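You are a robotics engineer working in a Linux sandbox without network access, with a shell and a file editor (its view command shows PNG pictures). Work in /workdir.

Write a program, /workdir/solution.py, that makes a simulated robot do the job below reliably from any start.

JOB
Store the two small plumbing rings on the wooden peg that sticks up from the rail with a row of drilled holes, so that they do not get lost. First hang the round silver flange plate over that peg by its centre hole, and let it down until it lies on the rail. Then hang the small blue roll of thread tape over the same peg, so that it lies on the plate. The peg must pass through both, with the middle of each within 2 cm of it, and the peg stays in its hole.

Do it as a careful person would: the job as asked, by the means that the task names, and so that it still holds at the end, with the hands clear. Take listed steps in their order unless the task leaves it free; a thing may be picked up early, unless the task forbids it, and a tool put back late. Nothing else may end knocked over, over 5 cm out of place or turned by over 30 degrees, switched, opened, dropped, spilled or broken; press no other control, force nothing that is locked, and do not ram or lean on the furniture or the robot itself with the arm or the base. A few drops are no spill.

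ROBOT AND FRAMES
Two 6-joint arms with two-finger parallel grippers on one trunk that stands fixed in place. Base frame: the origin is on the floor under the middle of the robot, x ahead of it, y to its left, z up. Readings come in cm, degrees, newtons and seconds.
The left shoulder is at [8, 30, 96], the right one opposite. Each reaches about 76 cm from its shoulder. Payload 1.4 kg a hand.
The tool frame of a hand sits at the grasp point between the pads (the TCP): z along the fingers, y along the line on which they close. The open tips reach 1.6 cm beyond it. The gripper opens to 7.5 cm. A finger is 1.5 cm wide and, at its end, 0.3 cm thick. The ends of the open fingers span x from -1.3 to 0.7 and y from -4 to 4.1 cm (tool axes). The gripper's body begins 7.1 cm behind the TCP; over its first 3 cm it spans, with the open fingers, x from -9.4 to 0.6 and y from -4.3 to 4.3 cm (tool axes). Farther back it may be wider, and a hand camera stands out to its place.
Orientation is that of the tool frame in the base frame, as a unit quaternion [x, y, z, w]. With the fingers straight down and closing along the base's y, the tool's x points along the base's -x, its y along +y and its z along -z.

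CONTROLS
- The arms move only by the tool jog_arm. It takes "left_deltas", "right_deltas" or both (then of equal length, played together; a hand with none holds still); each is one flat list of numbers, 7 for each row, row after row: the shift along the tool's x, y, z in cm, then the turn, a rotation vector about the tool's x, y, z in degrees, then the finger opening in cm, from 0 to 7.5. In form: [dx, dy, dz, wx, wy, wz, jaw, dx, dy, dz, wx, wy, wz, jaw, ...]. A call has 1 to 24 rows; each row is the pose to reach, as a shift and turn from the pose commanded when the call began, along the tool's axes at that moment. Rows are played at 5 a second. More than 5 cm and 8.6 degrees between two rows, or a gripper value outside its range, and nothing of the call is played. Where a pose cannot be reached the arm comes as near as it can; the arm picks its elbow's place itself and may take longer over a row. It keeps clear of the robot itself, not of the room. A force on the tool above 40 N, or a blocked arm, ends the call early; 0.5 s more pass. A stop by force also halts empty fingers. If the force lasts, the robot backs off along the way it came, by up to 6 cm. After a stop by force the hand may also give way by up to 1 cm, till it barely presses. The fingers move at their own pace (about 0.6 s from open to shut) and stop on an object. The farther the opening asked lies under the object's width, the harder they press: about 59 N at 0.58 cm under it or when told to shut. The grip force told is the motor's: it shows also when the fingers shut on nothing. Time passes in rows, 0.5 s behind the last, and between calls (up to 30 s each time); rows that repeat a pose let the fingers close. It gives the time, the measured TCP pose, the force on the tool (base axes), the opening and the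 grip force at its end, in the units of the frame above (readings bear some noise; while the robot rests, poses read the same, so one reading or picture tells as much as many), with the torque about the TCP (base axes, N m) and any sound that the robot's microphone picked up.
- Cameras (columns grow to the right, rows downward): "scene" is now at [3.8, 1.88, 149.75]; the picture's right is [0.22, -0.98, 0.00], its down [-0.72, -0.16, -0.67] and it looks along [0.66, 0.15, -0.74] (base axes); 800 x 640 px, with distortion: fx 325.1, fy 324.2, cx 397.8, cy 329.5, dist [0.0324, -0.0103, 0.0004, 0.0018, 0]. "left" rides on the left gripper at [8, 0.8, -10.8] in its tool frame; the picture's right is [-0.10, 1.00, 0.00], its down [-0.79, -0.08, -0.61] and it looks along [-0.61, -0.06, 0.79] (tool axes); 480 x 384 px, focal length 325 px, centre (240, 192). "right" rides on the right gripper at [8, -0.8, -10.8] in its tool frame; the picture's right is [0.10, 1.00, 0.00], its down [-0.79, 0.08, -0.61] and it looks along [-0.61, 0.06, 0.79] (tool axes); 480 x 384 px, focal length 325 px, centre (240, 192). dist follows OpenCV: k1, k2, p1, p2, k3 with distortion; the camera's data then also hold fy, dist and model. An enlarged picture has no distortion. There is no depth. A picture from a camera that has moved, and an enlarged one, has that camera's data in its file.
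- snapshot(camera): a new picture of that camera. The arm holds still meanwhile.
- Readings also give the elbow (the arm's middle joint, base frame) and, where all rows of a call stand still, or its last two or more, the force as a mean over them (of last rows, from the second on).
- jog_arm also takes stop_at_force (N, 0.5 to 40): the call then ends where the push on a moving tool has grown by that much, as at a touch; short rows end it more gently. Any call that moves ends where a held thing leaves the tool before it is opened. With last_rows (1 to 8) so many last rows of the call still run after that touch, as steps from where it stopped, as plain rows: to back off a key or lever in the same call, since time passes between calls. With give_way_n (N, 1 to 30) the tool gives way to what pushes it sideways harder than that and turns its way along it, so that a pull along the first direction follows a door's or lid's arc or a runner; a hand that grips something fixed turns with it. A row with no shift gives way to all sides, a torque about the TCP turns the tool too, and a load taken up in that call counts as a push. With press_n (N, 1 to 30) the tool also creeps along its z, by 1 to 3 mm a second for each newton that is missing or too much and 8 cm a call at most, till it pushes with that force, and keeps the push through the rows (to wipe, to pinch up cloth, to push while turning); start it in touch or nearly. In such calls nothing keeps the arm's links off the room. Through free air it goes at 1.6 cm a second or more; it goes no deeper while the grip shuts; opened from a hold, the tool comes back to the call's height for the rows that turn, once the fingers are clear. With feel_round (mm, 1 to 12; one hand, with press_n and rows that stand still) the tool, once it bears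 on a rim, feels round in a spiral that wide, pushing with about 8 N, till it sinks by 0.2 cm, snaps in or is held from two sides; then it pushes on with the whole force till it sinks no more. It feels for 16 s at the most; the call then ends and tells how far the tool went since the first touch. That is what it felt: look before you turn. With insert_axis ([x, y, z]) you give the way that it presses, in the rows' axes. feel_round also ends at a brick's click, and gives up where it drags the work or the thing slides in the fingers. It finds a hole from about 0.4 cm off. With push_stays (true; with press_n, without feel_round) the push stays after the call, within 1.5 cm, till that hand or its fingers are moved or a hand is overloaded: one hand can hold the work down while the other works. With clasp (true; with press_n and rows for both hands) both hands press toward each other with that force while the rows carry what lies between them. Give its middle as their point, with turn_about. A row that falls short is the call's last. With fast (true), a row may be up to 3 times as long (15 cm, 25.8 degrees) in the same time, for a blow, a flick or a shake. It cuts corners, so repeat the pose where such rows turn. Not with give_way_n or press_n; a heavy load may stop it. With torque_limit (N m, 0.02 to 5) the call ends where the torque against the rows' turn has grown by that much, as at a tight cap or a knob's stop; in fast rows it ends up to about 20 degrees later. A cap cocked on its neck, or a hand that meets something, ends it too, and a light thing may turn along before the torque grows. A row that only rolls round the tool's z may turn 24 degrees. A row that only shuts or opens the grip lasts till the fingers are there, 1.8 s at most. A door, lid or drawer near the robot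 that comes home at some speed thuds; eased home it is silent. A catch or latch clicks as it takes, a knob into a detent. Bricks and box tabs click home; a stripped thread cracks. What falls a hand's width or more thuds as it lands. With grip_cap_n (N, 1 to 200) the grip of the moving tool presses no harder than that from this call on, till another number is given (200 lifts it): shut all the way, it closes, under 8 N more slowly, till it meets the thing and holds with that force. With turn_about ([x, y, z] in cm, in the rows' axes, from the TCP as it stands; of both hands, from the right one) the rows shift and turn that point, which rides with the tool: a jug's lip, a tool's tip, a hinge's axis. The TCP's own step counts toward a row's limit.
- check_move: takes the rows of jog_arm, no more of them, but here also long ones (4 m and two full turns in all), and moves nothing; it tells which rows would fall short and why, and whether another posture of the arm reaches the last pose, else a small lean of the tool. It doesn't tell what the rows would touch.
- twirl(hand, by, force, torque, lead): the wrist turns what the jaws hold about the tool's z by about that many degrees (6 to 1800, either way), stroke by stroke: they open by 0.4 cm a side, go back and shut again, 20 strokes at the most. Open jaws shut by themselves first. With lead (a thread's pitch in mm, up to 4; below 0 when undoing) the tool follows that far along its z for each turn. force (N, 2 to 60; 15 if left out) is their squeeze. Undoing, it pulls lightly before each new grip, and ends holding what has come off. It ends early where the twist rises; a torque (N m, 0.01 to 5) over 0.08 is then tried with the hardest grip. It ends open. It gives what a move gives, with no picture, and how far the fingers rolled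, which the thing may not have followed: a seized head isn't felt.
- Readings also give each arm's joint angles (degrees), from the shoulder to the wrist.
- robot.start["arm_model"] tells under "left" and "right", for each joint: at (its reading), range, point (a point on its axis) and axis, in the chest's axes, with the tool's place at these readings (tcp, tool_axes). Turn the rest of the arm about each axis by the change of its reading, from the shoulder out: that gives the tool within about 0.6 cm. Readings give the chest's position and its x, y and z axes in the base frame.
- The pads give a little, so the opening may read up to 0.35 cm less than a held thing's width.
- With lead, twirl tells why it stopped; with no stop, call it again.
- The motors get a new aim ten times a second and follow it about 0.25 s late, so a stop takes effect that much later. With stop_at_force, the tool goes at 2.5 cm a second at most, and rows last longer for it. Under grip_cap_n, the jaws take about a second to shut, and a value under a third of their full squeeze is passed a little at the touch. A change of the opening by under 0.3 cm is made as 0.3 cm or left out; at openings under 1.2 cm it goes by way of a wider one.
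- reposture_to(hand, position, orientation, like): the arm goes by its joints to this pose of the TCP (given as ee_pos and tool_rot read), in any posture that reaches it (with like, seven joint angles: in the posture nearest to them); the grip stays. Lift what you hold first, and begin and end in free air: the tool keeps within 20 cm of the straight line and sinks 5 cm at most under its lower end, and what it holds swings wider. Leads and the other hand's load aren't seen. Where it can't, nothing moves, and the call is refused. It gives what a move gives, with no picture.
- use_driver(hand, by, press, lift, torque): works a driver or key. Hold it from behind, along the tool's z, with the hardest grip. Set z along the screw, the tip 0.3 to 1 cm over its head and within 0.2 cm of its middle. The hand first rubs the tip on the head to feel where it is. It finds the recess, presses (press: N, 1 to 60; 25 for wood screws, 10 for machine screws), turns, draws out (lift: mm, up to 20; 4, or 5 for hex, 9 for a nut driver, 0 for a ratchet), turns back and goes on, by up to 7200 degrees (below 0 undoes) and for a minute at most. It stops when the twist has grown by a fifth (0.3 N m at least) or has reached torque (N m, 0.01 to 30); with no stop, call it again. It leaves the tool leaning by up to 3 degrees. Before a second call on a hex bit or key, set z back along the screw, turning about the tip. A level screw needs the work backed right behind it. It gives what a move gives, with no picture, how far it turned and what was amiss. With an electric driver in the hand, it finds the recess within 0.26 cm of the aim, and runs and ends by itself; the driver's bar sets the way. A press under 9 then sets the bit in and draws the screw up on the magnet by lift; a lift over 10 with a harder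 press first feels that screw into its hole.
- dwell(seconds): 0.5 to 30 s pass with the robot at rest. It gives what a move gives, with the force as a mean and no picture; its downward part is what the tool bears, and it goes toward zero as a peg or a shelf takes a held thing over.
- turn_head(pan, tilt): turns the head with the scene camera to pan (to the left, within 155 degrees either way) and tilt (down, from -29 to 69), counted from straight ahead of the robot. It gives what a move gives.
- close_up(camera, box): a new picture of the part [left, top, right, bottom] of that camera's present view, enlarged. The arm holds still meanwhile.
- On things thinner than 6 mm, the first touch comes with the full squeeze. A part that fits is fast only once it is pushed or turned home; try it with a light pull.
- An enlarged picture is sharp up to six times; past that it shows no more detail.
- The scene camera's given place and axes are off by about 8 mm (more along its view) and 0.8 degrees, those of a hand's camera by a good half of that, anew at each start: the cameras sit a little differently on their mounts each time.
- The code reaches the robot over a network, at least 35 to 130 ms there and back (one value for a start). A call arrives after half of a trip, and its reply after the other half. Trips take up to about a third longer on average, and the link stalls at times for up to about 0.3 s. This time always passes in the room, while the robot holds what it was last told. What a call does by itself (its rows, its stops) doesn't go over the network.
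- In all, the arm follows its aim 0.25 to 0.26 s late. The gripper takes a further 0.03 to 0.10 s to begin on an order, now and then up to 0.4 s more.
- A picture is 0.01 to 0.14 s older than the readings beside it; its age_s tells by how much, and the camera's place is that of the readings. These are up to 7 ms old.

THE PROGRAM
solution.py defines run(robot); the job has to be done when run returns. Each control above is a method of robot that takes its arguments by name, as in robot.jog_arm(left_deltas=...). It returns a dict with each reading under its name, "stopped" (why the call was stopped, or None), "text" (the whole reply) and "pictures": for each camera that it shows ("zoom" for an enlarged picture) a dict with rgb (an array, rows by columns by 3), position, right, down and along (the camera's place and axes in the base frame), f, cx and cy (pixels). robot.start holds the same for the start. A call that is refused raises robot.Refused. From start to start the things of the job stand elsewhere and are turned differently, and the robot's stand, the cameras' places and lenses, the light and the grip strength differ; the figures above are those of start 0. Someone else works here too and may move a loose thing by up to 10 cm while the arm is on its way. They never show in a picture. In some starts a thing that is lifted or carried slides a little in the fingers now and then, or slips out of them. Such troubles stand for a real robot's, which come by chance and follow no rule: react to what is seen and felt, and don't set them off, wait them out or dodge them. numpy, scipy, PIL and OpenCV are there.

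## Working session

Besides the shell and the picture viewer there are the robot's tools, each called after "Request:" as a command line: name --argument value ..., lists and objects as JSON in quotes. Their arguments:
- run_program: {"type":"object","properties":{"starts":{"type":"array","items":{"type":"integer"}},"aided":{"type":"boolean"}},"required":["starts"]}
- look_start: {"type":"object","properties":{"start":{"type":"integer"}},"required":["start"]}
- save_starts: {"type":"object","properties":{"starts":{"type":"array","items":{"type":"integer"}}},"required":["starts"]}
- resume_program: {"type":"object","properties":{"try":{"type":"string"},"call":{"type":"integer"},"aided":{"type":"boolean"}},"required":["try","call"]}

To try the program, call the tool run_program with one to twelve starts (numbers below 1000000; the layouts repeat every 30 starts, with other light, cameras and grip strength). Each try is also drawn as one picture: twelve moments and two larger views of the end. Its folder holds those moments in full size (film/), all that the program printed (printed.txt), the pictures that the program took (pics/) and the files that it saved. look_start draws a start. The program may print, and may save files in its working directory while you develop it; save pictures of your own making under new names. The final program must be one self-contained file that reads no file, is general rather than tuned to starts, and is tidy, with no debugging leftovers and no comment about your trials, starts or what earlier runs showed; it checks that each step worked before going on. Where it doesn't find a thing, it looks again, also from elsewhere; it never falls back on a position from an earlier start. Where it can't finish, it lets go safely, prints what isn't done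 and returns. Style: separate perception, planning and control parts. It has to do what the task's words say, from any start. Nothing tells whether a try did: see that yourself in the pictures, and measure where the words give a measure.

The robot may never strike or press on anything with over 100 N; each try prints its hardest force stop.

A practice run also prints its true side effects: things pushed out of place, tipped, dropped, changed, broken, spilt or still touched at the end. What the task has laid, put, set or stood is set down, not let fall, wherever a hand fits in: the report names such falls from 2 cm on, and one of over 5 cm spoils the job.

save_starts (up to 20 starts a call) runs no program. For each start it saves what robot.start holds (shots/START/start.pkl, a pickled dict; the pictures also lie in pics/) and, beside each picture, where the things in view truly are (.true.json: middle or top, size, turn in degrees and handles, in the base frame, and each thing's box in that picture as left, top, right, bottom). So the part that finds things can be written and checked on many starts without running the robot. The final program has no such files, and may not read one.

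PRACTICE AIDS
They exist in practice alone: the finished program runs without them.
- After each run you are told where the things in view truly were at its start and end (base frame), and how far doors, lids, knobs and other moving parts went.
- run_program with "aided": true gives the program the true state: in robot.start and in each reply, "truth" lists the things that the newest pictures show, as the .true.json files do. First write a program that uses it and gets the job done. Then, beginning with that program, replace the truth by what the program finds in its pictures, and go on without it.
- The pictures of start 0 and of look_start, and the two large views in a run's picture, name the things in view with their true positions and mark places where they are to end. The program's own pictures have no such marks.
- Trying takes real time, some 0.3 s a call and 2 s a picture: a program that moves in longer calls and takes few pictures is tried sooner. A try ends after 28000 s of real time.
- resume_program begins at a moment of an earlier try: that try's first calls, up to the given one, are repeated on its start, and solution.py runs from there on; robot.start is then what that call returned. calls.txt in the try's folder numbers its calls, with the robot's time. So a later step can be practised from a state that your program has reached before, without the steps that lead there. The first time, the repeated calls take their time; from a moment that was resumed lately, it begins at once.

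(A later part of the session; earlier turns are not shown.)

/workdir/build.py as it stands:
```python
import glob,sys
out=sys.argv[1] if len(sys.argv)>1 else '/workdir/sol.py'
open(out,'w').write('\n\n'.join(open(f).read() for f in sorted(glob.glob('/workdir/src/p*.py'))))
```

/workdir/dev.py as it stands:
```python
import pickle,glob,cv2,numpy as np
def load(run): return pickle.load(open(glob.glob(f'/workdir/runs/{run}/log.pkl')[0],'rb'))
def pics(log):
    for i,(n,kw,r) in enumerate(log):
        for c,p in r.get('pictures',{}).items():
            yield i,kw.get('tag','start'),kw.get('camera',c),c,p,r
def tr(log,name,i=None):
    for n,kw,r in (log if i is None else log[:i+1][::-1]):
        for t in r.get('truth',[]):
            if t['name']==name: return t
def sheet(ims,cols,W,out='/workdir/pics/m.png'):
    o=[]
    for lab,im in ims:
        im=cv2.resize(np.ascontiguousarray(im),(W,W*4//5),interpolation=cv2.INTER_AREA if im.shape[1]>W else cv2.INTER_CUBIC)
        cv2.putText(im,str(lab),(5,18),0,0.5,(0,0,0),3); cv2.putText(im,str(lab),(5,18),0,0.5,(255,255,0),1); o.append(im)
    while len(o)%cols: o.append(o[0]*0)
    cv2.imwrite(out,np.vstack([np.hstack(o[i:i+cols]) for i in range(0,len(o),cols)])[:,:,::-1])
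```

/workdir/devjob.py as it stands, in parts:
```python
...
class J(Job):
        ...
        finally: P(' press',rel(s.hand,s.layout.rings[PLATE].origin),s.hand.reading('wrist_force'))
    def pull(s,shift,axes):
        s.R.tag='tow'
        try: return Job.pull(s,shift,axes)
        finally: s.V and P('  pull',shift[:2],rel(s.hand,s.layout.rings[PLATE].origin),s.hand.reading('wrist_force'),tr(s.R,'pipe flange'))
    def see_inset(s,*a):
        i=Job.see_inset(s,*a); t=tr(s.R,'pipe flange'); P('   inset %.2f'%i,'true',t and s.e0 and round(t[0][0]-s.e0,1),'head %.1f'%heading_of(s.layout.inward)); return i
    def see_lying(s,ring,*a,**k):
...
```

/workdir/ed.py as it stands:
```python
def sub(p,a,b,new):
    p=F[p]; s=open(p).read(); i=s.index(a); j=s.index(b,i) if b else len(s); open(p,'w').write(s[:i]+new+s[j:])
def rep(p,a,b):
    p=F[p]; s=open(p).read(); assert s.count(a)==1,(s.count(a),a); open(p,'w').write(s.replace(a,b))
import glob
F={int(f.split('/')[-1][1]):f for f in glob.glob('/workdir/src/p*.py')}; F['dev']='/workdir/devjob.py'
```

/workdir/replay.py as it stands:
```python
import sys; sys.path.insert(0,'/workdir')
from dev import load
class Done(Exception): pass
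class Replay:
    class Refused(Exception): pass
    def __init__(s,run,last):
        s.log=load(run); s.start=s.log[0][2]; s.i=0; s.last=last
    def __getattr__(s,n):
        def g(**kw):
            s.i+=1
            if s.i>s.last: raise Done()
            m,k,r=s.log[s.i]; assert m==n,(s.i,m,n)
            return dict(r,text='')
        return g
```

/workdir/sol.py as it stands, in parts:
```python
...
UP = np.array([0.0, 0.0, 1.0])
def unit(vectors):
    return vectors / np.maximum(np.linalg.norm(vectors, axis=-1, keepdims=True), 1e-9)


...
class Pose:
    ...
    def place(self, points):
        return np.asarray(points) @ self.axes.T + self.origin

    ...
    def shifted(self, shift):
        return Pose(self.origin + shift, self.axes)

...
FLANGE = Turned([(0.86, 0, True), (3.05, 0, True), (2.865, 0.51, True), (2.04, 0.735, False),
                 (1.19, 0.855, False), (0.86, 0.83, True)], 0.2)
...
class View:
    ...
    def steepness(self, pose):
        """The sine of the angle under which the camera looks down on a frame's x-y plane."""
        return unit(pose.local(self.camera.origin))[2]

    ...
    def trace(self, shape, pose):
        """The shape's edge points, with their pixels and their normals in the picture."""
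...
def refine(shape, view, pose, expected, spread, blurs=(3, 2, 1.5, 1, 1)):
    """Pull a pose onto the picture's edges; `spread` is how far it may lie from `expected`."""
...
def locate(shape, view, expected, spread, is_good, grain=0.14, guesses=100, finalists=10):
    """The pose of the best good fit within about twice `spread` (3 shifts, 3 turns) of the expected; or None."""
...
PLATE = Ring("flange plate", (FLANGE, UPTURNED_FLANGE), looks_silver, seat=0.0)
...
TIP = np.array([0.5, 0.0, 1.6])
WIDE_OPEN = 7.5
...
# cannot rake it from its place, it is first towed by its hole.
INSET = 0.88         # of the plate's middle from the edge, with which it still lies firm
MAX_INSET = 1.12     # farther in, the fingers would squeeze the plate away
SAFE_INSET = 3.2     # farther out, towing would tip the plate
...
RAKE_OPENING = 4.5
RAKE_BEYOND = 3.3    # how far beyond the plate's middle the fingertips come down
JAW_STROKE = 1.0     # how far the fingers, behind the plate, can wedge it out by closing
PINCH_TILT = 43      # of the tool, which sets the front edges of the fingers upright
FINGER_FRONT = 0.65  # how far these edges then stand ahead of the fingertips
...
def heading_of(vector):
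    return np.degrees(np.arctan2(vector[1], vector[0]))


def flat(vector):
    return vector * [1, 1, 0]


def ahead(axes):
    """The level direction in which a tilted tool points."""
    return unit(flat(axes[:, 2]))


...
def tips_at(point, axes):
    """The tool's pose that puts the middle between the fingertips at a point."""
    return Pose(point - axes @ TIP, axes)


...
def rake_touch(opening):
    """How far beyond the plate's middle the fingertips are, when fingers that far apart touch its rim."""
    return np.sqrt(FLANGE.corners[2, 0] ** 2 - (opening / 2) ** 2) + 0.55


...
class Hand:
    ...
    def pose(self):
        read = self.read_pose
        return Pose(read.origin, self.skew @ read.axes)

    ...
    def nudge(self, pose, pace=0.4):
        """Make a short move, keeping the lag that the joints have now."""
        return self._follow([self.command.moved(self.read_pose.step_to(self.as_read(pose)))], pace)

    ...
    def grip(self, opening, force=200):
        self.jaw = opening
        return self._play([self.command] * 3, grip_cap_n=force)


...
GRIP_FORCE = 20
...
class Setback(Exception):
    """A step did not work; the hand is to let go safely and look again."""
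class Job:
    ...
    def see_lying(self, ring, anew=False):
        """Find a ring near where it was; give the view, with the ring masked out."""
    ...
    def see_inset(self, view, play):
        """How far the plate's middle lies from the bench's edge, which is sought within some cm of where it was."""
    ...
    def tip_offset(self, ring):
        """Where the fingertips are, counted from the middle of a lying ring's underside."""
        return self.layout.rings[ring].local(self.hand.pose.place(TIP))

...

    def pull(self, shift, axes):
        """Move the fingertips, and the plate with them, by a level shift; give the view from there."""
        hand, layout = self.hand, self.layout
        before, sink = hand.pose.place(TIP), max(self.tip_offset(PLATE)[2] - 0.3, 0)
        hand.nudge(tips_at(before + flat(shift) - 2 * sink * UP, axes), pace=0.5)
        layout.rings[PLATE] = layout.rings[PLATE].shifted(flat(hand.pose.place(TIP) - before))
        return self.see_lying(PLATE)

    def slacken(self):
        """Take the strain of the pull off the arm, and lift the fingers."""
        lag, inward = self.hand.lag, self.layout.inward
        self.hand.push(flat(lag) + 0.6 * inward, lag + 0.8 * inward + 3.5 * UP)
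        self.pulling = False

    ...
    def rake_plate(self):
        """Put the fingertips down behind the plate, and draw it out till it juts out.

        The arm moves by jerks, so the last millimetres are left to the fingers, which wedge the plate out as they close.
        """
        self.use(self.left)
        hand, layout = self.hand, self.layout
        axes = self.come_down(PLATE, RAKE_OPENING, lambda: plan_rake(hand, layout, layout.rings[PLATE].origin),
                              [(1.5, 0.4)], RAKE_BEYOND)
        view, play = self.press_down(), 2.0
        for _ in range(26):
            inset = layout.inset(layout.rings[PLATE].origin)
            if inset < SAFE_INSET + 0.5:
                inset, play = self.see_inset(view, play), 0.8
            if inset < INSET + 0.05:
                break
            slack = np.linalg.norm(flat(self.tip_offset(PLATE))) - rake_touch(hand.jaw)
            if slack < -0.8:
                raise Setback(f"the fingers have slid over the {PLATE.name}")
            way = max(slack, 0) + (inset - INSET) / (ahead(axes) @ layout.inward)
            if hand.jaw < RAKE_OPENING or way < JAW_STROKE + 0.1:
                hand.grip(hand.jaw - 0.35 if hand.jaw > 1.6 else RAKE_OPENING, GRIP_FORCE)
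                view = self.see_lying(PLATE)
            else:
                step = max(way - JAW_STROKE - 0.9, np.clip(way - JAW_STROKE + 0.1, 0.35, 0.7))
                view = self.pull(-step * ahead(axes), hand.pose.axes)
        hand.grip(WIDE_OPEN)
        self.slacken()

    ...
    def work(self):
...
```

Request:
run_program --starts '[1,2,5,8,11,16]' --aided true

```text
start 1: the program ran to its end; ended at 621 s after 251 calls; force stops 0; side effects: flange tipped; flange on the floor; flange was dropped, not set down; picture: runs/054_start1/film.png
truly, at the start (base frame, cm): pipe flange middle [60.0, 5.0, 90.5], turned 0.0 degrees; fitter's bench top top [98.0, 5.0, 90.0], turned 90.0 degrees; thread tape middle [57.2, 12.4, 90.7], turned -89.0 degrees; sanding disc middle [60.5, 32.0, 90.1], turned 0.0 degrees; shelf pin middle [60.0, -20.0, 90.8], turned 178.0 degrees; cabinet knob middle [62.3, -32.0, 91.7], turned 65.0 degrees; cabinet knob middle [61.7, -36.8, 91.7], turned 70.0 degrees; hardware tray middle [66.0, -25.0, 91.5], turned 90.0 degrees; cabinet knob middle [66.8, -32.4, 91.7], turned 93.0 degrees; cup hinge middle [67.4, -25.4, 91.1], turned -171.0 degrees; shelf pin middle [64.3, -12.4, 90.8], turned -163.0 degrees; wood glue bottle middle [63.0, 47.0, 98.4], turned 60.0 degrees; cup hinge middle [67.5, -17.3, 91.1], turned -177.0 degrees; cabinet knob middle [70.8, -32.3, 91.7], turned 95.0 degrees; joining peg middle [70.0, 23.5, 93.7], turned 0.0 degrees; dowelled rail middle [70.0, 21.0, 91.7], turned 90.0 degrees
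truly, at the end (base frame, cm): pipe flange middle [56.8, 83.2, 0.5], turned 67.0 degrees; fitter's bench top top [98.0, 5.0, 90.0], turned 90.0 degrees; thread tape middle [57.2, 12.4, 90.7], turned -89.0 degrees; sanding disc middle [60.5, 32.0, 90.1], turned 0.0 degrees; cabinet knob middle [62.3, -32.0, 91.7], turned 65.0 degrees; shelf pin middle [60.0, -20.0, 90.8], turned 178.0 degrees; hardware tray middle [66.0, -25.0, 91.5], turned 90.0 degrees; cabinet knob middle [66.8, -32.4, 91.7], turned 93.0 degrees; wood glue bottle middle [63.0, 47.0, 98.4], turned 60.0 degrees; cup hinge middle [67.4, -25.4, 91.1], turned -171.0 degrees; joining peg middle [70.0, 23.5, 93.7], turned 0.0 degrees; shelf pin middle [64.3, -12.4, 90.8], turned -163.0 degrees; cabinet knob middle [70.8, -32.3, 91.7], turned 95.0 degrees; cup hinge middle [67.5, -17.3, 91.1], turned -177.0 degrees; dowelled rail middle [70.0, 21.0, 91.7], turned 90.0 degrees; shelf pin middle [68.3, -12.5, 90.8], turned -171.0 degrees
truly, parts that move: hinge stile screw slides from 0 (shut) to 14 (open) mm: 0 at the start, 0 to 0 on the way, 0 at the end

start 2: the program ran to its end; ended at 244 s after 166 calls; force stops 0; side effects: none; picture: runs/054_start2/film.png
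truly, at the start (base frame, cm): pipe flange middle [60.0, 5.0, 90.5], turned 0.0 degrees; fitter's bench top top [98.0, 5.0, 90.0], turned 90.0 degrees; thread tape middle [57.7, 20.9, 90.7], turned 95.0 degrees; sanding disc middle [60.5, 32.0, 90.1], turned 0.0 degrees; shelf pin middle [60.0, -20.0, 90.8], turned 178.0 degrees; cabinet knob middle [62.3, -32.0, 91.7], turned 65.0 degrees; cabinet knob middle [61.7, -36.8, 91.7], turned 70.0 degrees; hardware tray middle [66.0, -25.0, 91.5], turned 90.0 degrees; cabinet knob middle [66.8, -32.4, 91.7], turned 93.0 degrees; cabinet knob middle [66.4, -37.1, 91.7], turned 84.0 degrees; cup hinge middle [67.4, -25.4, 91.1], turned -171.0 degrees; wood glue bottle middle [63.0, 47.0, 98.4], turned 60.0 degrees; shelf pin middle [64.3, -12.4, 90.8], turned -163.0 degrees; joining peg middle [70.0, 23.5, 93.7], turned 0.0 degrees; cabinet knob middle [70.8, -32.3, 91.7], turned 95.0 degrees; cup hinge middle [67.5, -17.3, 91.1], turned -177.0 degrees
truly, at the end (base frame, cm): pipe flange middle [70.1, 23.4, 93.8], turned 10.0 degrees; fitter's bench top top [98.0, 5.0, 90.0], turned 90.0 degrees; thread tape middle [69.9, 23.7, 95.0], turned 99.0 degrees; sanding disc middle [60.5, 32.0, 90.1], turned 0.0 degrees; shelf pin middle [60.0, -20.0, 90.8], turned 178.0 degrees; cabinet knob middle [62.3, -32.0, 91.7], turned 65.0 degrees; cabinet knob middle [61.7, -36.8, 91.7], turned 70.0 degrees; hardware tray middle [66.0, -25.0, 91.5], turned 90.0 degrees; cabinet knob middle [66.8, -32.4, 91.7], turned 93.0 degrees; cabinet knob middle [66.4, -37.1, 91.7], turned 84.0 degrees; joining peg middle [69.9, 23.5, 93.7], turned -1.0 degrees; cup hinge middle [67.4, -25.4, 91.1], turned -171.0 degrees; dowelled rail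 middle [70.0, 21.0, 91.7], turned 90.0 degrees; shelf pin middle [64.3, -12.4, 90.8], turned -163.0 degrees; cup hinge middle [67.5, -17.3, 91.1], turned -177.0 degrees; cabinet knob middle [70.8, -32.3, 91.7], turned 95.0 degrees
truly, parts that move: hinge stile screw slides from 0 (shut) to 14 (open) mm: 0 at the start, 0 to 0 on the way, 0 at the end

start 5: the program ran to its end; ended at 606 s after 203 calls; force stops 0; side effects: flange on the floor; picture: runs/054_start5/film.png
truly, at the start (base frame, cm): pipe flange middle [55.0, 0.0, 90.5], turned 0.0 degrees; fitter's bench top top [93.0, 0.0, 90.0], turned 90.0 degrees; thread tape middle [56.6, 14.8, 90.7], turned -112.0 degrees; shelf pin middle [55.0, -25.0, 90.8], turned 178.0 degrees; sanding disc middle [55.5, 27.0, 90.1], turned 0.0 degrees; cabinet knob middle [57.3, -37.0, 91.7], turned 65.0 degrees; hardware tray middle [61.0, -30.0, 91.5], turned 90.0 degrees; shelf pin middle [59.3, -17.4, 90.8], turned -163.0 degrees; wood glue bottle middle [58.0, 42.0, 98.4], turned 60.0 degrees; cup hinge middle [62.4, -30.4, 91.1], turned -171.0 degrees; cup hinge middle [62.5, -22.3, 91.1], turned -177.0 degrees; shelf pin middle [63.3, -17.5, 90.8], turned -171.0 degrees; joining peg middle [65.0, 18.5, 93.7], turned 0.0 degrees; dowelled rail middle [65.0, 16.0, 91.7], turned 90.0 degrees; shelf pin middle [66.7, -17.4, 90.8], turned -165.0 degrees; drawer pull middle [68.0, -58.0, 90.5], turned 80.0 degrees
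truly, at the end (base frame, cm): pipe flange middle [41.6, 6.5, 0.5], turned -7.0 degrees; fitter's bench top top [93.0, 0.0, 90.0], turned 90.0 degrees; thread tape middle [56.6, 14.8, 90.7], turned -112.0 degrees; shelf pin middle [55.0, -25.0, 90.8], turned 178.0 degrees; sanding disc middle [55.5, 27.0, 90.1], turned 0.0 degrees; cabinet knob middle [57.3, -37.0, 91.7], turned 65.0 degrees; wood glue bottle middle [58.0, 42.0, 98.4], turned 60.0 degrees; hardware tray middle [61.0, -30.0, 91.5], turned 90.0 degrees; shelf pin middle [59.3, -17.4, 90.8], turned -163.0 degrees; cup hinge middle [62.4, -30.4, 91.1], turned -171.0 degrees; cup hinge middle [62.5, -22.3, 91.1], turned -177.0 degrees; joining peg middle [65.0, 18.5, 93.7], turned 0.0 degrees; shelf pin middle [63.3, -17.5, 90.8], turned -171.0 degrees; dowelled rail middle [65.0, 16.0, 91.7], turned 90.0 degrees; shelf pin middle [66.7, -17.4, 90.8], turned -165.0 degrees; sanding disc middle [58.0, 56.0, 90.1], turned 0.0 degrees
truly, parts that move: digital level button slides from 0 (shut) to 4 (open) mm: -0 at the start, -0 to -0 on the way, -0 at the end; hinge stile screw slides from 0 (shut) to 14 (open) mm: 0 at the start, 0 to 0 on the way, 0 at the end

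start 8: the program ran to its end; ended at 272 s after 179 calls; force stops 0; side effects: none; picture: runs/054_start8/film.png
truly, at the start (base frame, cm): pipe flange middle [55.0, 0.0, 90.5], turned 0.0 degrees; fitter's bench top top [93.0, 0.0, 90.0], turned 90.0 degrees; thread tape middle [53.4, 8.7, 90.7], turned -170.0 degrees; shelf pin middle [55.0, -25.0, 90.8], turned 178.0 degrees; sanding disc middle [55.5, 27.0, 90.1], turned 0.0 degrees; cabinet knob middle [57.3, -37.0, 91.7], turned 65.0 degrees; hardware tray middle [61.0, -30.0, 91.5], turned 90.0 degrees; shelf pin middle [59.3, -17.4, 90.8], turned -163.0 degrees; wood glue bottle middle [58.0, 42.0, 98.4], turned 60.0 degrees; cup hinge middle [62.4, -30.4, 91.1], turned -171.0 degrees; cup hinge middle [62.5, -22.3, 91.1], turned -177.0 degrees; shelf pin middle [63.3, -17.5, 90.8], turned -171.0 degrees; joining peg middle [65.0, 18.5, 93.7], turned 0.0 degrees; dowelled rail middle [65.0, 16.0, 91.7], turned 90.0 degrees; shelf pin middle [66.7, -17.4, 90.8], turned -165.0 degrees; digital level button middle [72.5, 54.8, 95.0], slid to -0.0 (shut 0.0, open 0.4)
truly, at the end (base frame, cm): pipe flange middle [65.2, 18.4, 93.8], turned -10.0 degrees; fitter's bench top top [93.0, 0.0, 90.0], turned 90.0 degrees; thread tape middle [64.9, 18.4, 95.0], turned -157.0 degrees; shelf pin middle [55.0, -25.0, 90.8], turned 178.0 degrees; sanding disc middle [55.5, 27.0, 90.1], turned 0.0 degrees; cabinet knob middle [57.3, -37.0, 91.7], turned 65.0 degrees; hardware tray middle [61.0, -30.0, 91.5], turned 90.0 degrees; shelf pin middle [59.3, -17.4, 90.8], turned -163.0 degrees; cup hinge middle [62.4, -30.4, 91.1], turned -171.0 degrees; cup hinge middle [62.5, -22.3, 91.1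], turned -177.0 degrees; shelf pin middle [63.3, -17.5, 90.8], turned -171.0 degrees; joining peg middle [65.0, 18.5, 93.7], turned 0.0 degrees; cabinet knob middle [65.8, -37.3, 91.7], turned 95.0 degrees; dowelled rail middle [65.0, 16.0, 91.7], turned 90.0 degrees; shelf pin middle [66.7, -17.4, 90.8], turned -165.0 degrees; sanding disc middle [58.0, 56.0, 90.1], turned 0.0 degrees
truly, parts that move: digital level button slides from 0 (shut) to 4 (open) mm: -0 at the start, -0 to -0 on the way, -0 at the end; hinge stile screw slides from 0 (shut) to 14 (open) mm: 0 at the start, 0 to 0 on the way, 0 at the end

start 11: the program ran to its end; ended at 290 s after 195 calls; force stops 0; side effects: none; picture: runs/054_start11/film.png
truly, at the start (base frame, cm): pipe flange middle [55.0, 0.0, 90.5], turned 0.0 degrees; fitter's bench top top [93.0, 0.0, 90.0], turned 90.0 degrees; thread tape middle [57.4, 14.5, 90.7], turned -177.0 degrees; shelf pin middle [55.0, -25.0, 90.8], turned 178.0 degrees; sanding disc middle [55.5, 27.0, 90.1], turned 0.0 degrees; hardware tray middle [61.0, -30.0, 91.5], turned 90.0 degrees; shelf pin middle [59.3, -17.4, 90.8], turned -163.0 degrees; wood glue bottle middle [58.0, 42.0, 98.4], turned 60.0 degrees; cup hinge middle [62.4, -30.4, 91.1], turned -171.0 degrees; cup hinge middle [62.5, -22.3, 91.1], turned -177.0 degrees; shelf pin middle [63.3, -17.5, 90.8], turned -171.0 degrees; joining peg middle [65.0, 18.5, 93.7], turned 0.0 degrees; dowelled rail middle [65.0, 16.0, 91.7], turned 90.0 degrees; shelf pin middle [66.7, -17.4, 90.8], turned -165.0 degrees; digital level button middle [72.5, 54.8, 95.0], slid to -0.0 (shut 0.0, open 0.4); filled rail middle [82.0, 30.0, 90.9], turned 86.0 degrees
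truly, at the end (base frame, cm): pipe flange middle [65.6, 18.4, 93.8], turned -23.0 degrees; fitter's bench top top [93.0, 0.0, 90.0], turned 90.0 degrees; thread tape middle [65.6, 18.7, 95.0], turned 131.0 degrees; shelf pin middle [55.0, -25.0, 90.8], turned 178.0 degrees; sanding disc middle [55.5, 27.0, 90.1], turned 0.0 degrees; hardware tray middle [61.0, -30.0, 91.5], turned 90.0 degrees; shelf pin middle [59.3, -17.4, 90.8], turned -163.0 degrees; cup hinge middle [62.4, -30.4, 91.1], turned -171.0 degrees; cup hinge middle [62.5, -22.3, 91.1], turned -177.0 degrees; joining peg middle [65.7, 18.5, 93.7], turned -1.0 degrees; shelf pin middle [63.3, -17.5, 90.8], turned -171.0 degrees; dowelled rail middle [65.7, 16.0, 91.7], turned 89.0 degrees; shelf pin middle [66.7, -17.4, 90.8], turned -165.0 degrees; sanding disc middle [58.0, 56.0, 90.1], turned 0.0 degrees; filled rail middle [82.0, 30.0, 90.9], turned 86.0 degrees
truly, parts that move: digital level button slides from 0 (shut) to 4 (open) mm: -0 at the start, -0 to -0 on the way, -0 at the end; hinge stile screw slides from 0 (shut) to 14 (open) mm: 0 at the start, 0 to 0 on the way, 0 at the end; drill chuck turns from 0 (shut) to 360 (open) degrees: 0 at the start, 0 to 0 on the way, 0 at the end

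start 16: the program ran to its end; ended at 333 s after 211 calls; force stops 0; side effects: none; picture: runs/054_start16/film.png
truly, at the start (base frame, cm): pipe flange middle [55.0, -5.0, 90.5], turned 0.0 degrees; fitter's bench top top [93.0, -5.0, 90.0], turned 90.0 degrees; thread tape middle [56.2, 7.5, 90.7], turned -115.0 degrees; shelf pin middle [55.0, -30.0, 90.8], turned 178.0 degrees; sanding disc middle [55.5, 22.0, 90.1], turned 0.0 degrees; wood glue bottle middle [58.0, 37.0, 98.4], turned 60.0 degrees; shelf pin middle [59.3, -22.4, 90.8], turned -163.0 degrees; hardware tray middle [61.0, -35.0, 91.5], turned 90.0 degrees; cup hinge middle [62.5, -27.3, 91.1], turned -177.0 degrees; cup hinge middle [62.4, -35.4, 91.1], turned -171.0 degrees; shelf pin middle [63.3, -22.5, 90.8], turned -171.0 degrees; sanding disc middle [58.0, 51.0, 90.1], turned 0.0 degrees; shelf pin middle [66.7, -22.4, 90.8], turned -165.0 degrees; joining peg middle [65.0, 13.5, 93.7], turned 0.0 degrees; dowelled rail middle [65.0, 11.0, 91.7], turned 90.0 degrees; digital level button middle [72.5, 49.8, 95.0], slid to -0.0 (shut 0.0, open 0.4)
truly, at the end (base frame, cm): pipe flange middle [65.2, 13.3, 93.8], turned -31.0 degrees; fitter's bench top top [93.0, -5.0, 90.0], turned 90.0 degrees; thread tape middle [65.1, 13.4, 95.0], turned -153.0 degrees; shelf pin middle [55.0, -30.0, 90.8], turned 178.0 degrees; wood glue bottle middle [58.0, 37.0, 98.4], turned 60.0 degrees; sanding disc middle [55.5, 22.0, 90.1], turned 0.0 degrees; shelf pin middle [59.3, -22.4, 90.8], turned -163.0 degrees; hardware tray middle [61.0, -35.0, 91.5], turned 90.0 degrees; cup hinge middle [62.5, -27.3, 91.1], turned -177.0 degrees; cup hinge middle [62.4, -35.4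, 91.1], turned -171.0 degrees; shelf pin middle [63.3, -22.5, 90.8], turned -171.0 degrees; shelf pin middle [66.7, -22.4, 90.8], turned -165.0 degrees; joining peg middle [65.0, 13.4, 93.7], turned 0.0 degrees; sanding disc middle [58.0, 51.0, 90.1], turned 0.0 degrees; dowelled rail middle [65.0, 10.9, 91.7], turned 90.0 degrees; filled rail middle [82.0, 25.0, 90.9], turned 86.0 degrees
truly, parts that move: digital level button slides from 0 (shut) to 4 (open) mm: -0 at the start, -0 to -0 on the way, -0 at the end; hinge stile screw slides from 0 (shut) to 14 (open) mm: 0 at the start, 0 to 0 on the way, 0 at the end
```

```bash
cd /workdir && cat > rep2.sh <<'EOF'
for d in runs/$1_start*; do echo "== $d"; grep -v "  pull\|  pinch\|  both\|   inset\|^ down\|^ press\|^grasped\|^inspect\|^survey" $d/dbg.txt | sed 's/array//g' | cut -c1-150 | head -${2:-14}; grep -B1 "  pinch" $d/dbg.txt | grep inset | awk '{printf "%s/%s ",$2,$4}'; echo; done
EOF
sh rep2.sh 054
```

```text
== runs/054_start1
SETBACK the flange plate is not where it was l t33 tr[49. -1.] op4.51 0.4N el74 [57.3, 5.8, 90.5] [57.2, 12.4, 90.7]
pinched [-1.36  0.01 -1.36] l t116 tr[43.  0.] op5.94 17.3N el70 [57.5, 6.5, 93.5]1 [57.2, 12.4, 90.7]
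DROPPED 1.67 [56.8, 83.2, 0.5]180 [57.2, 12.4, 90.7]
SETBACK lost on purpose l t123 tr[52.  1.] op6.52 0.1N el41 [56.8, 83.2, 0.5]180 [57.2, 12.4, 90.7]
SETBACK the flange plate is not where it was r t213 tr[39.  0.] op0.03 0.0N el49 [56.8, 83.2, 0.5]180 [57.2, 12.4, 90.7]
SETBACK the flange plate is not where it was r t296 tr[41.  0.] op0.03 0.0N el51 [56.8, 83.2, 0.5]180 [57.2, 12.4, 90.7]
SETBACK the flange plate is not to be seen l t396 tr[23. -0.] op7.5 0.0N el62 [56.8, 83.2, 0.5]180 [57.2, 12.4, 90.7]
SETBACK the flange plate is not to be seen l t501 tr[24. -0.] op7.5 0.0N el63 [56.8, 83.2, 0.5]180 [57.2, 12.4, 90.7]
SETBACK the flange plate is not to be seen l t606 tr[23. -0.] op7.5 0.1N el62 [56.8, 83.2, 0.5]180 [57.2, 12.4, 90.7]
END l t621 tr[23. -0.] op7.5 0.0N el89 [56.8, 83.2, 0.5]180 [57.2, 12.4, 90.7]
1.05/0.9 
== runs/054_start11
pinched [-1.49  0.   -1.63] l t72 tr[43.  0.] op5.82 19.7N el63 [56.6, 2.0, 93.4]3 [57.4, 14.5, 90.7]
DROPPED 0.86 [59.4, 17.0, 91.7]25 [57.4, 14.5, 90.7]
SETBACK lost on purpose l t77 tr[45.  1.] op6.53 0.1N el79 [59.4, 17.0, 91.7]25 [57.4, 14.5, 90.7]
 release roll room -3.60 lag [-0.03 -0.07  0.09] lean 0 [59.8, 17.8, 90.5] [53.9, 8.4, 90.8]1
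put [54.2  8.6 89.8] l t129 tr[46. -0.] op6.9 0.1N el96 [59.8, 17.8, 90.5] [53.9, 8.4, 90.7]
made way
pinched [-1.51 -0.01 -2.37] l t225 tr[43.  0.] op5.93 19.3N el98 [54.3, 15.4, 93.3] [53.9, 8.4, 90.7]
 release flan room 0.17 lag [ 0.04  0.21 -1.04] lean 0 [65.6, 18.4, 96.4]1 [53.9, 8.4, 90.7]
 release roll room 0.09 lag [-0.12 -0.17 -1.76] lean 1 [65.6, 18.4, 93.8] [65.6, 18.7, 95.1]1
END l t290 tr[24.  0.] op6.88 0.0N el92 [65.6, 18.4, 93.8] [65.6, 18.7, 95.0]1
0.96/0.9 0.92/0.9 
== runs/054_start16
pinched [-1.33 -0.02 -1.42] l t100 tr[43.  0.] op5.88 19.0N el39 [56.4, -2.6, 93.7]1 [56.2, 7.5, 90.7]
DROPPED 0.81 [58.9, 11.1, 91.3]17 [56.2, 7.4, 90.7]
SETBACK lost on purpose l t105 tr[45.  0.] op6.47 0.1N el76 [58.9, 11.1, 91.3]17 [56.2, 7.4, 90.7]
 release roll room -4.16 lag [-0.03 -0.06  1.31] lean 2 [59.4, 12.4, 90.5] [54.6, 2.2, 90.9]1
put [55.4  2.4 89.3] l t161 tr[48.  0.] op6.89 0.0N el80 [59.4, 12.4, 90.5] [54.6, 2.2, 90.7]
made way
pinched [-1.32  0.03 -2.38] l t262 tr[43.  0.] op5.95 20.4N el81 [56.2, 10.4, 94.6]1 [54.6, 2.2, 90.7]
 release flan room 0.17 lag [ 0.21 -0.22  1.36] lean 2 [65.3, 13.3, 96.4]1 [54.6, 2.2, 90.7]
 release roll room 0.04 lag [-0.14 -0.11 -0.17] lean 0 [65.2, 13.3, 93.8] [65.1, 13.4, 95.1]
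END l t333 tr[26. -1.] op6.89 0.0N el90 [65.2, 13.3, 93.8] [65.1, 13.4, 95.0]
0.91/0.9 0.76/0.7 
== runs/054_start2
pinched [-1.24  0.01 -1.73] l t82 tr[43.  1.] op5.99 17.6N el54 [61.5, 6.3, 93.5]1 [57.7, 20.9, 90.7]
DROPPED 0.4 [61.4, 10.1, 90.5] [57.7, 20.9, 90.7]
SETBACK lost on purpose l t85 tr[47.  1.] op6.5 0.1N el73 [61.4, 10.1, 90.5] [57.7, 20.9, 90.7]
pinched [-1.61  0.26 -2.11] l t172 tr[43. -0.] op5.87 20.3N el64 [61.5, 10.3, 94.9]1 [57.7, 20.9, 90.7]
 release flan room 0.29 lag [ 0.63 -0.05  1.34] lean 6 [70.0, 23.4, 96.5]6 [57.7, 20.9, 90.7]
 release roll room -0.03 lag [-0.02 -0.07 -0.07] lean 2 [70.1, 23.4, 93.8] [69.9, 23.7, 95.1]2
END l t244 tr[25. -0.] op6.84 0.1N el93 [70.1, 23.4, 93.8] [69.9, 23.7, 95.0]1
0.91/0.9 1.01/1.0 
== runs/054_start5
SETBACK the flange plate is not where it was l t30 tr[49. -1.] op4.5 0.0N el73 [52.1, -0.1, 90.5] [56.6, 14.8, 90.7]
SETBACK the flange plate is not where it was l t92 tr[43.  0.] op7.5 0.1N el95 [41.6, 6.5, 0.5] [56.6, 14.8, 90.7]
SETBACK the flange plate is not to be seen l t185 tr[24.  0.] op7.5 0.1N el79 [41.6, 6.5, 0.5] [56.6, 14.8, 90.7]
SETBACK the flange plate is not to be seen l t286 tr[25. -0.] op7.5 0.0N el79 [41.6, 6.5, 0.5] [56.6, 14.8, 90.7]
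SETBACK the flange plate is not to be seen l t390 tr[24.  0.] op7.5 0.1N el79 [41.6, 6.5, 0.5] [56.6, 14.8, 90.7]
SETBACK the flange plate is not to be seen l t492 tr[24.  0.] op7.5 0.1N el80 [41.6, 6.5, 0.5] [56.6, 14.8, 90.7]
SETBACK the flange plate is not to be seen l t592 tr[24.  0.] op7.5 0.1N el80 [41.6, 6.5, 0.5] [56.6, 14.8, 90.7]
END l t606 tr[24. -0.] op7.5 0.0N el89 [41.6, 6.5, 0.5] [56.6, 14.8, 90.7]

== runs/054_start8
pinched [-1.14  0.58 -2.8 ] l t80 tr[43.  0.] op5.84 20.2N el51 [56.8, -0.1, 92.9]27 [53.4, 8.7, 90.7]
DROPPED 0.59 [57.6, 13.3, 90.5] [53.4, 8.7, 90.7]
SETBACK lost on purpose l t87 tr[46.  0.] op6.54 0.1N el84 [57.6, 13.3, 90.5] [53.4, 8.7, 90.7]
pinched [-1.22  0.24 -2.18] l t197 tr[43.  0.] op5.94 21.3N el96 [54.2, 17.4, 94.4]1 [53.4, 8.7, 90.7]
 release flan room 0.15 lag [0.09 0.14 0.37] lean 0 [65.1, 18.3, 96.3] [53.4, 8.7, 90.7]
 release roll room 0.13 lag [-0.05  0.16 -0.21] lean 1 [65.1, 18.4, 93.9] [64.9, 18.4, 95.2]1
END l t272 tr[26. -0.] op6.88 0.1N el88 [65.2, 18.4, 93.8] [64.9, 18.4, 95.0]
0.94/0.9 0.80/0.7 
```

```bash
cd /workdir && for s in 1 5; do echo == $s; sed 's/array//g' runs/054_start$s/dbg.txt | cut -c1-130 | head -$((s==1?7:36)); done
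```

```text
== 1
survey [(([57.4, 12.4, 89.6]), 0, 4.8), (([59.9,  4.9, 89.8]), 0, 7.3)]  0 [60.0, 5.0, 90.5] [57.2, 12.4, 90.7]
 down flan 3 [ 3.52 -0.09  1.8 ] l t26 tr[45. -1.] op4.51 0.0N el36
 press [ 3.72 -0.05  0.22] [3.2, -2.4, 5.7]
  pull [-5.87  1.09] [ 3.72 -0.03  0.2 ] [7.3, -2.5, 2.5] ([57.3, 5.8, 90.5], 0)
SETBACK the flange plate is not where it was l t33 tr[49. -1.] op4.51 0.4N el74 [57.3, 5.8, 90.5] [57.2, 12.4, 90.7]
survey [(([57.1, 12.4, 90. ]), 0, 4.7), (([56.7,  5.9, 90.1]), 0, 4.3)]  0 [57.0, 5.9, 90.5] [57.2, 12.4, 90.7]
 down flan 3 [3.4  0.24 1.71] l t66 tr[41. -1.] op4.51 0.1N el43
== 5
survey [(([56.8, 15.1, 89.4]), 0, 9.2), (([54.9,  0.3, 89.6]), 0, 7.4)]  0 [55.0, 0.0, 90.5] [56.6, 14.8, 90.7]
 down flan 2 [ 3.12 -0.04  2.  ] l t23 tr[45. -1.] op4.5 0.1N el44
 press [ 3.14 -0.15  0.29] [3.4, -4.3, 5.5]
  pull [-5.64  0.05] [ 3.14 -0.12  0.33] [5.7, -2.9, 2.4] ([52.1, -0.1, 90.5], 0)
SETBACK the flange plate is not where it was l t30 tr[49. -1.] op4.5 0.0N el73 [52.1, -0.1, 90.5] [56.6, 14.8, 90.7]
survey [(([56.8, 15.1, 89.4]), 0, 9.3), (([51.8,  0.1, 89.6]), 0, 4.3)]  0 [51.9, -0.2, 90.5] [56.6, 14.8, 90.7]
 down flan 3 [ 3.54 -0.07  1.25] l t62 tr[36.  0.] op4.5 0.1N el38
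 press [ 3.54 -0.    0.26] [3.7, -2.6, 4.6]
  pull [-2.83  1.06] [2.44 0.2  0.29] [6.3, -4.1, 2.2] ([51.9, -0.2, 90.5], 0)
  pull [-1.68  0.63] [2.12 0.08 0.28] [6.4, -2.8, 1.7] ([50.4, 0.6, 90.5], 0)
   inset 3.19 true 3.0 head 1.0
  pull [-0.66  0.25] [2.13 0.07 0.28] [6.3, -2.8, 1.9] ([49.8, 0.9, 90.5], 0)
   inset 2.59 true 2.4 head 1.0
  pull [-0.66  0.25] [2.13 0.07 0.28] [6.0, -2.8, 2.4] ([49.3, 1.2, 90.5], 0)
   inset 1.96 true 1.9 head 0.5
  pull [-0.33  0.12] [2.15 0.07 0.27] [5.6, -3.2, 2.7] ([48.9, 1.3, 90.5], 0)
   inset 1.57 true 1.5 head 1.0
   inset 1.18 true 1.1 head 0.5
   inset 1.16 true 1.1 head 0.0
   inset 1.06 true 1.0 head 1.0
   inset 0.93 true 0.8 head 1.0
   inset 0.62 true 0.5 head 1.0
SETBACK the flange plate is not where it was l t92 tr[43.  0.] op7.5 0.1N el95 [41.6, 6.5, 0.5] [56.6, 14.8, 90.7]
survey [(([57. , 15. , 89.2]), 0, 9.4)]  0 [41.6, 6.5, 0.5] [56.6, 14.8, 90.7]
SETBACK the flange plate is not to be seen l t185 tr[24.  0.] op7.5 0.1N el79 [41.6, 6.5, 0.5] [56.6, 14.8, 90.7]
survey [(([56.9, 15. , 89.3]), 0, 9.4)]  0 [41.6, 6.5, 0.5] [56.6, 14.8, 90.7]
SETBACK the flange plate is not to be seen l t286 tr[25. -0.] op7.5 0.0N el79 [41.6, 6.5, 0.5] [56.6, 14.8, 90.7]
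survey [(([57. , 15.1, 89.3]), 0, 9.4)]  0 [41.6, 6.5, 0.5] [56.6, 14.8, 90.7]
SETBACK the flange plate is not to be seen l t390 tr[24.  0.] op7.5 0.1N el79 [41.6, 6.5, 0.5] [56.6, 14.8, 90.7]
survey [(([56.9, 15. , 89.3]), 0, 9.4)]  0 [41.6, 6.5, 0.5] [56.6, 14.8, 90.7]
SETBACK the flange plate is not to be seen l t492 tr[24.  0.] op7.5 0.1N el80 [41.6, 6.5, 0.5] [56.6, 14.8, 90.7]
survey [(([57. , 15. , 89.2]), 0, 9.4)]  0 [41.6, 6.5, 0.5] [56.6, 14.8, 90.7]
SETBACK the flange plate is not to be seen l t592 tr[24.  0.] op7.5 0.1N el80 [41.6, 6.5, 0.5] [56.6, 14.8, 90.7]
END l t606 tr[24. -0.] op7.5 0.0N el89 [41.6, 6.5, 0.5] [56.6, 14.8, 90.7]
```

```bash
cd /workdir && cat > c10.py <<'EOF'
import sol as S, sys
from sol import *
from replay import *
from dev import sheet,tr
np.set_printoptions(precision=2,suppress=True)
ims=[]
def draw(v,shape,p,lab):
    im=cv2.resize(v.rgb,None,fx=2,fy=2)
    for q in v.trace(shape,p)[1]: cv2.circle(im,tuple((2*q+.5).round().astype(int)),1,(255,0,0))
    ims.append((lab,im[120:520,230:730]))
tk=S.track_ring
def track(view,ring,exp,*a):
    p=tk(view,ring,exp,*a); last[:]=[view,exp,p]; return p
last=[]; S.track_ring=track
for run in sys.argv[1:]:
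    R=Replay(run,400); j=Job(R)
    try: j.work()
    except Setback as e:
        v,exp,p=last; print(repr(e),R.i,v.steepness(exp)); draw(v,FLANGE,exp,'exp')
        p=locate(FLANGE,v,exp,[1,1,.4,.5,.5,.1],lambda f:True); f=refine(FLANGE,v,p,p,[.1]*6,[1]); print(p.origin-exp.origin,f.support,f.points); draw(v,FLANGE,p,'wide')
sheet(ims,4,360)
EOF
python c10.py 054_start1 054_start5
```

```text
Setback('the flange plate is not where it was') 19 0.26419728238311563
[ 1.44 -0.42 -0.04] 0.6795516016256251 165
Setback('the flange plate is not where it was') 17 0.2580636658166461
[ 2.15 -0.    2.14] 0.7125980880921869 97
```

View /workdir/pics/m.png

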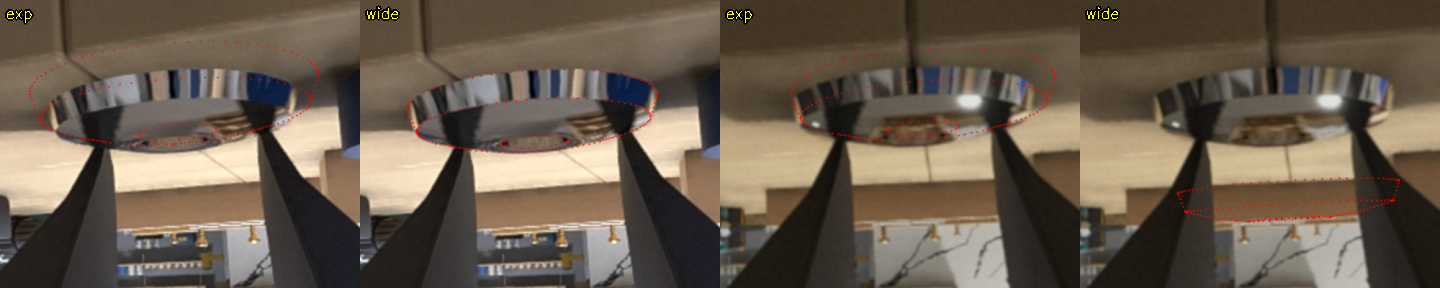

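```bash
cd /workdir && cat > e6.py <<'EOF'
from ed import *
rep(5,'INSET = 0.88 ','INSET = 1.06 ')
rep(5,'MAX_INSET = 1.12 ','MAX_INSET = 1.2  ')
rep(5,'''JAW_STROKE = 1.0     # how far the fingers, behind the plate, can wedge it out by closing
''','''RAKE_SHUT = 1.3      # the opening at which closing fingers cease to wedge the plate out
''')
rep(5,'** 2) + 0.55','** 2) + 0.45')
sub(7,'''        for _ in range(26):
            inset = layout''','''        hand.grip(WIDE_OPEN)
        self.slacken()''','''        for _ in range(30):
            inset = layout.inset(layout.rings[PLATE].origin)
            if inset < SAFE_INSET + 0.5:
                inset, play = self.see_inset(view, play), 0.8
            if inset < INSET:
                break
            beyond = np.linalg.norm(flat(self.tip_offset(PLATE)))
            slack = beyond - rake_touch(hand.jaw)
            if slack < -0.8:
                raise Setback(f"the fingers have slid over the {PLATE.name}")
            slack = max(slack, 0)
            excess = slack + (inset - INSET) / (ahead(axes) @ layout.inward) - rake_touch(RAKE_SHUT) + rake_touch(hand.jaw)
            if hand.jaw > RAKE_SHUT + 0.35 and excess < 0.15:
                hand.grip(max(hand.jaw - max(slack, 0.35), RAKE_SHUT), GRIP_FORCE)
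                view = self.see_lying(PLATE)
            elif hand.jaw < RAKE_OPENING:
                hand.grip(RAKE_OPENING, GRIP_FORCE)
                view = self.pull(-0.5 * ahead(axes), hand.pose.axes, slack=1.0)
            else:
                step = max(excess - 0.7, np.clip(excess, 0.35, 0.7))
                view = self.pull(-step * ahead(axes), hand.pose.axes, slack)
''')
sub(7,'''    def pull(self''','''    def slacken''','''    def pull(self, shift, axes, slack=0.0):
        """Move the fingertips by a level shift, and the plate by what exceeds the slack; give the view from there."""
        hand, layout = self.hand, self.layout
        before, sink = hand.pose.place(TIP), max(self.tip_offset(PLATE)[2] - 0.3, 0)
        hand.nudge(tips_at(before + flat(shift) - 2 * sink * UP, axes), pace=0.5)
        moved = flat(hand.pose.place(TIP) - before)
        layout.rings[PLATE] = layout.rings[PLATE].shifted(max(np.linalg.norm(moved) - slack, 0) * unit(moved))
        return self.see_lying(PLATE)

''')
rep('dev','''    def pull(s,shift,axes):''','''    def pull(s,shift,axes,slack=0):''')
rep('dev','Job.pull(s,shift,axes)','Job.pull(s,shift,axes,slack)')
rep('dev',"P('   inset %.2f'%i,'true',t and s.e0 and round(t[0][0]-s.e0,1),'head %.1f'%heading_of(s.layout.inward))","P('   inset %.2f'%i,'true',t and s.e0 and round(t[0][0]-s.e0,1),'head %.1f'%heading_of(s.layout.inward),'w %.1f'%s.hand.jaw)")
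EOF
python e6.py && python build.py; echo 1 > seed.txt
cat > rep3.sh <<'EOF'
for d in runs/$1_start*; do echo -n "${d#runs/}: "; grep "   inset" $d/dbg.txt | awk '{printf "%s%s/%s%s", ($8=="4.5"?"":($8=="7.5"?"F":"j")),$2,$4,($8=="7.5"?" | ":" ")}'; echo; done
EOF
```

```text
(no output)
```

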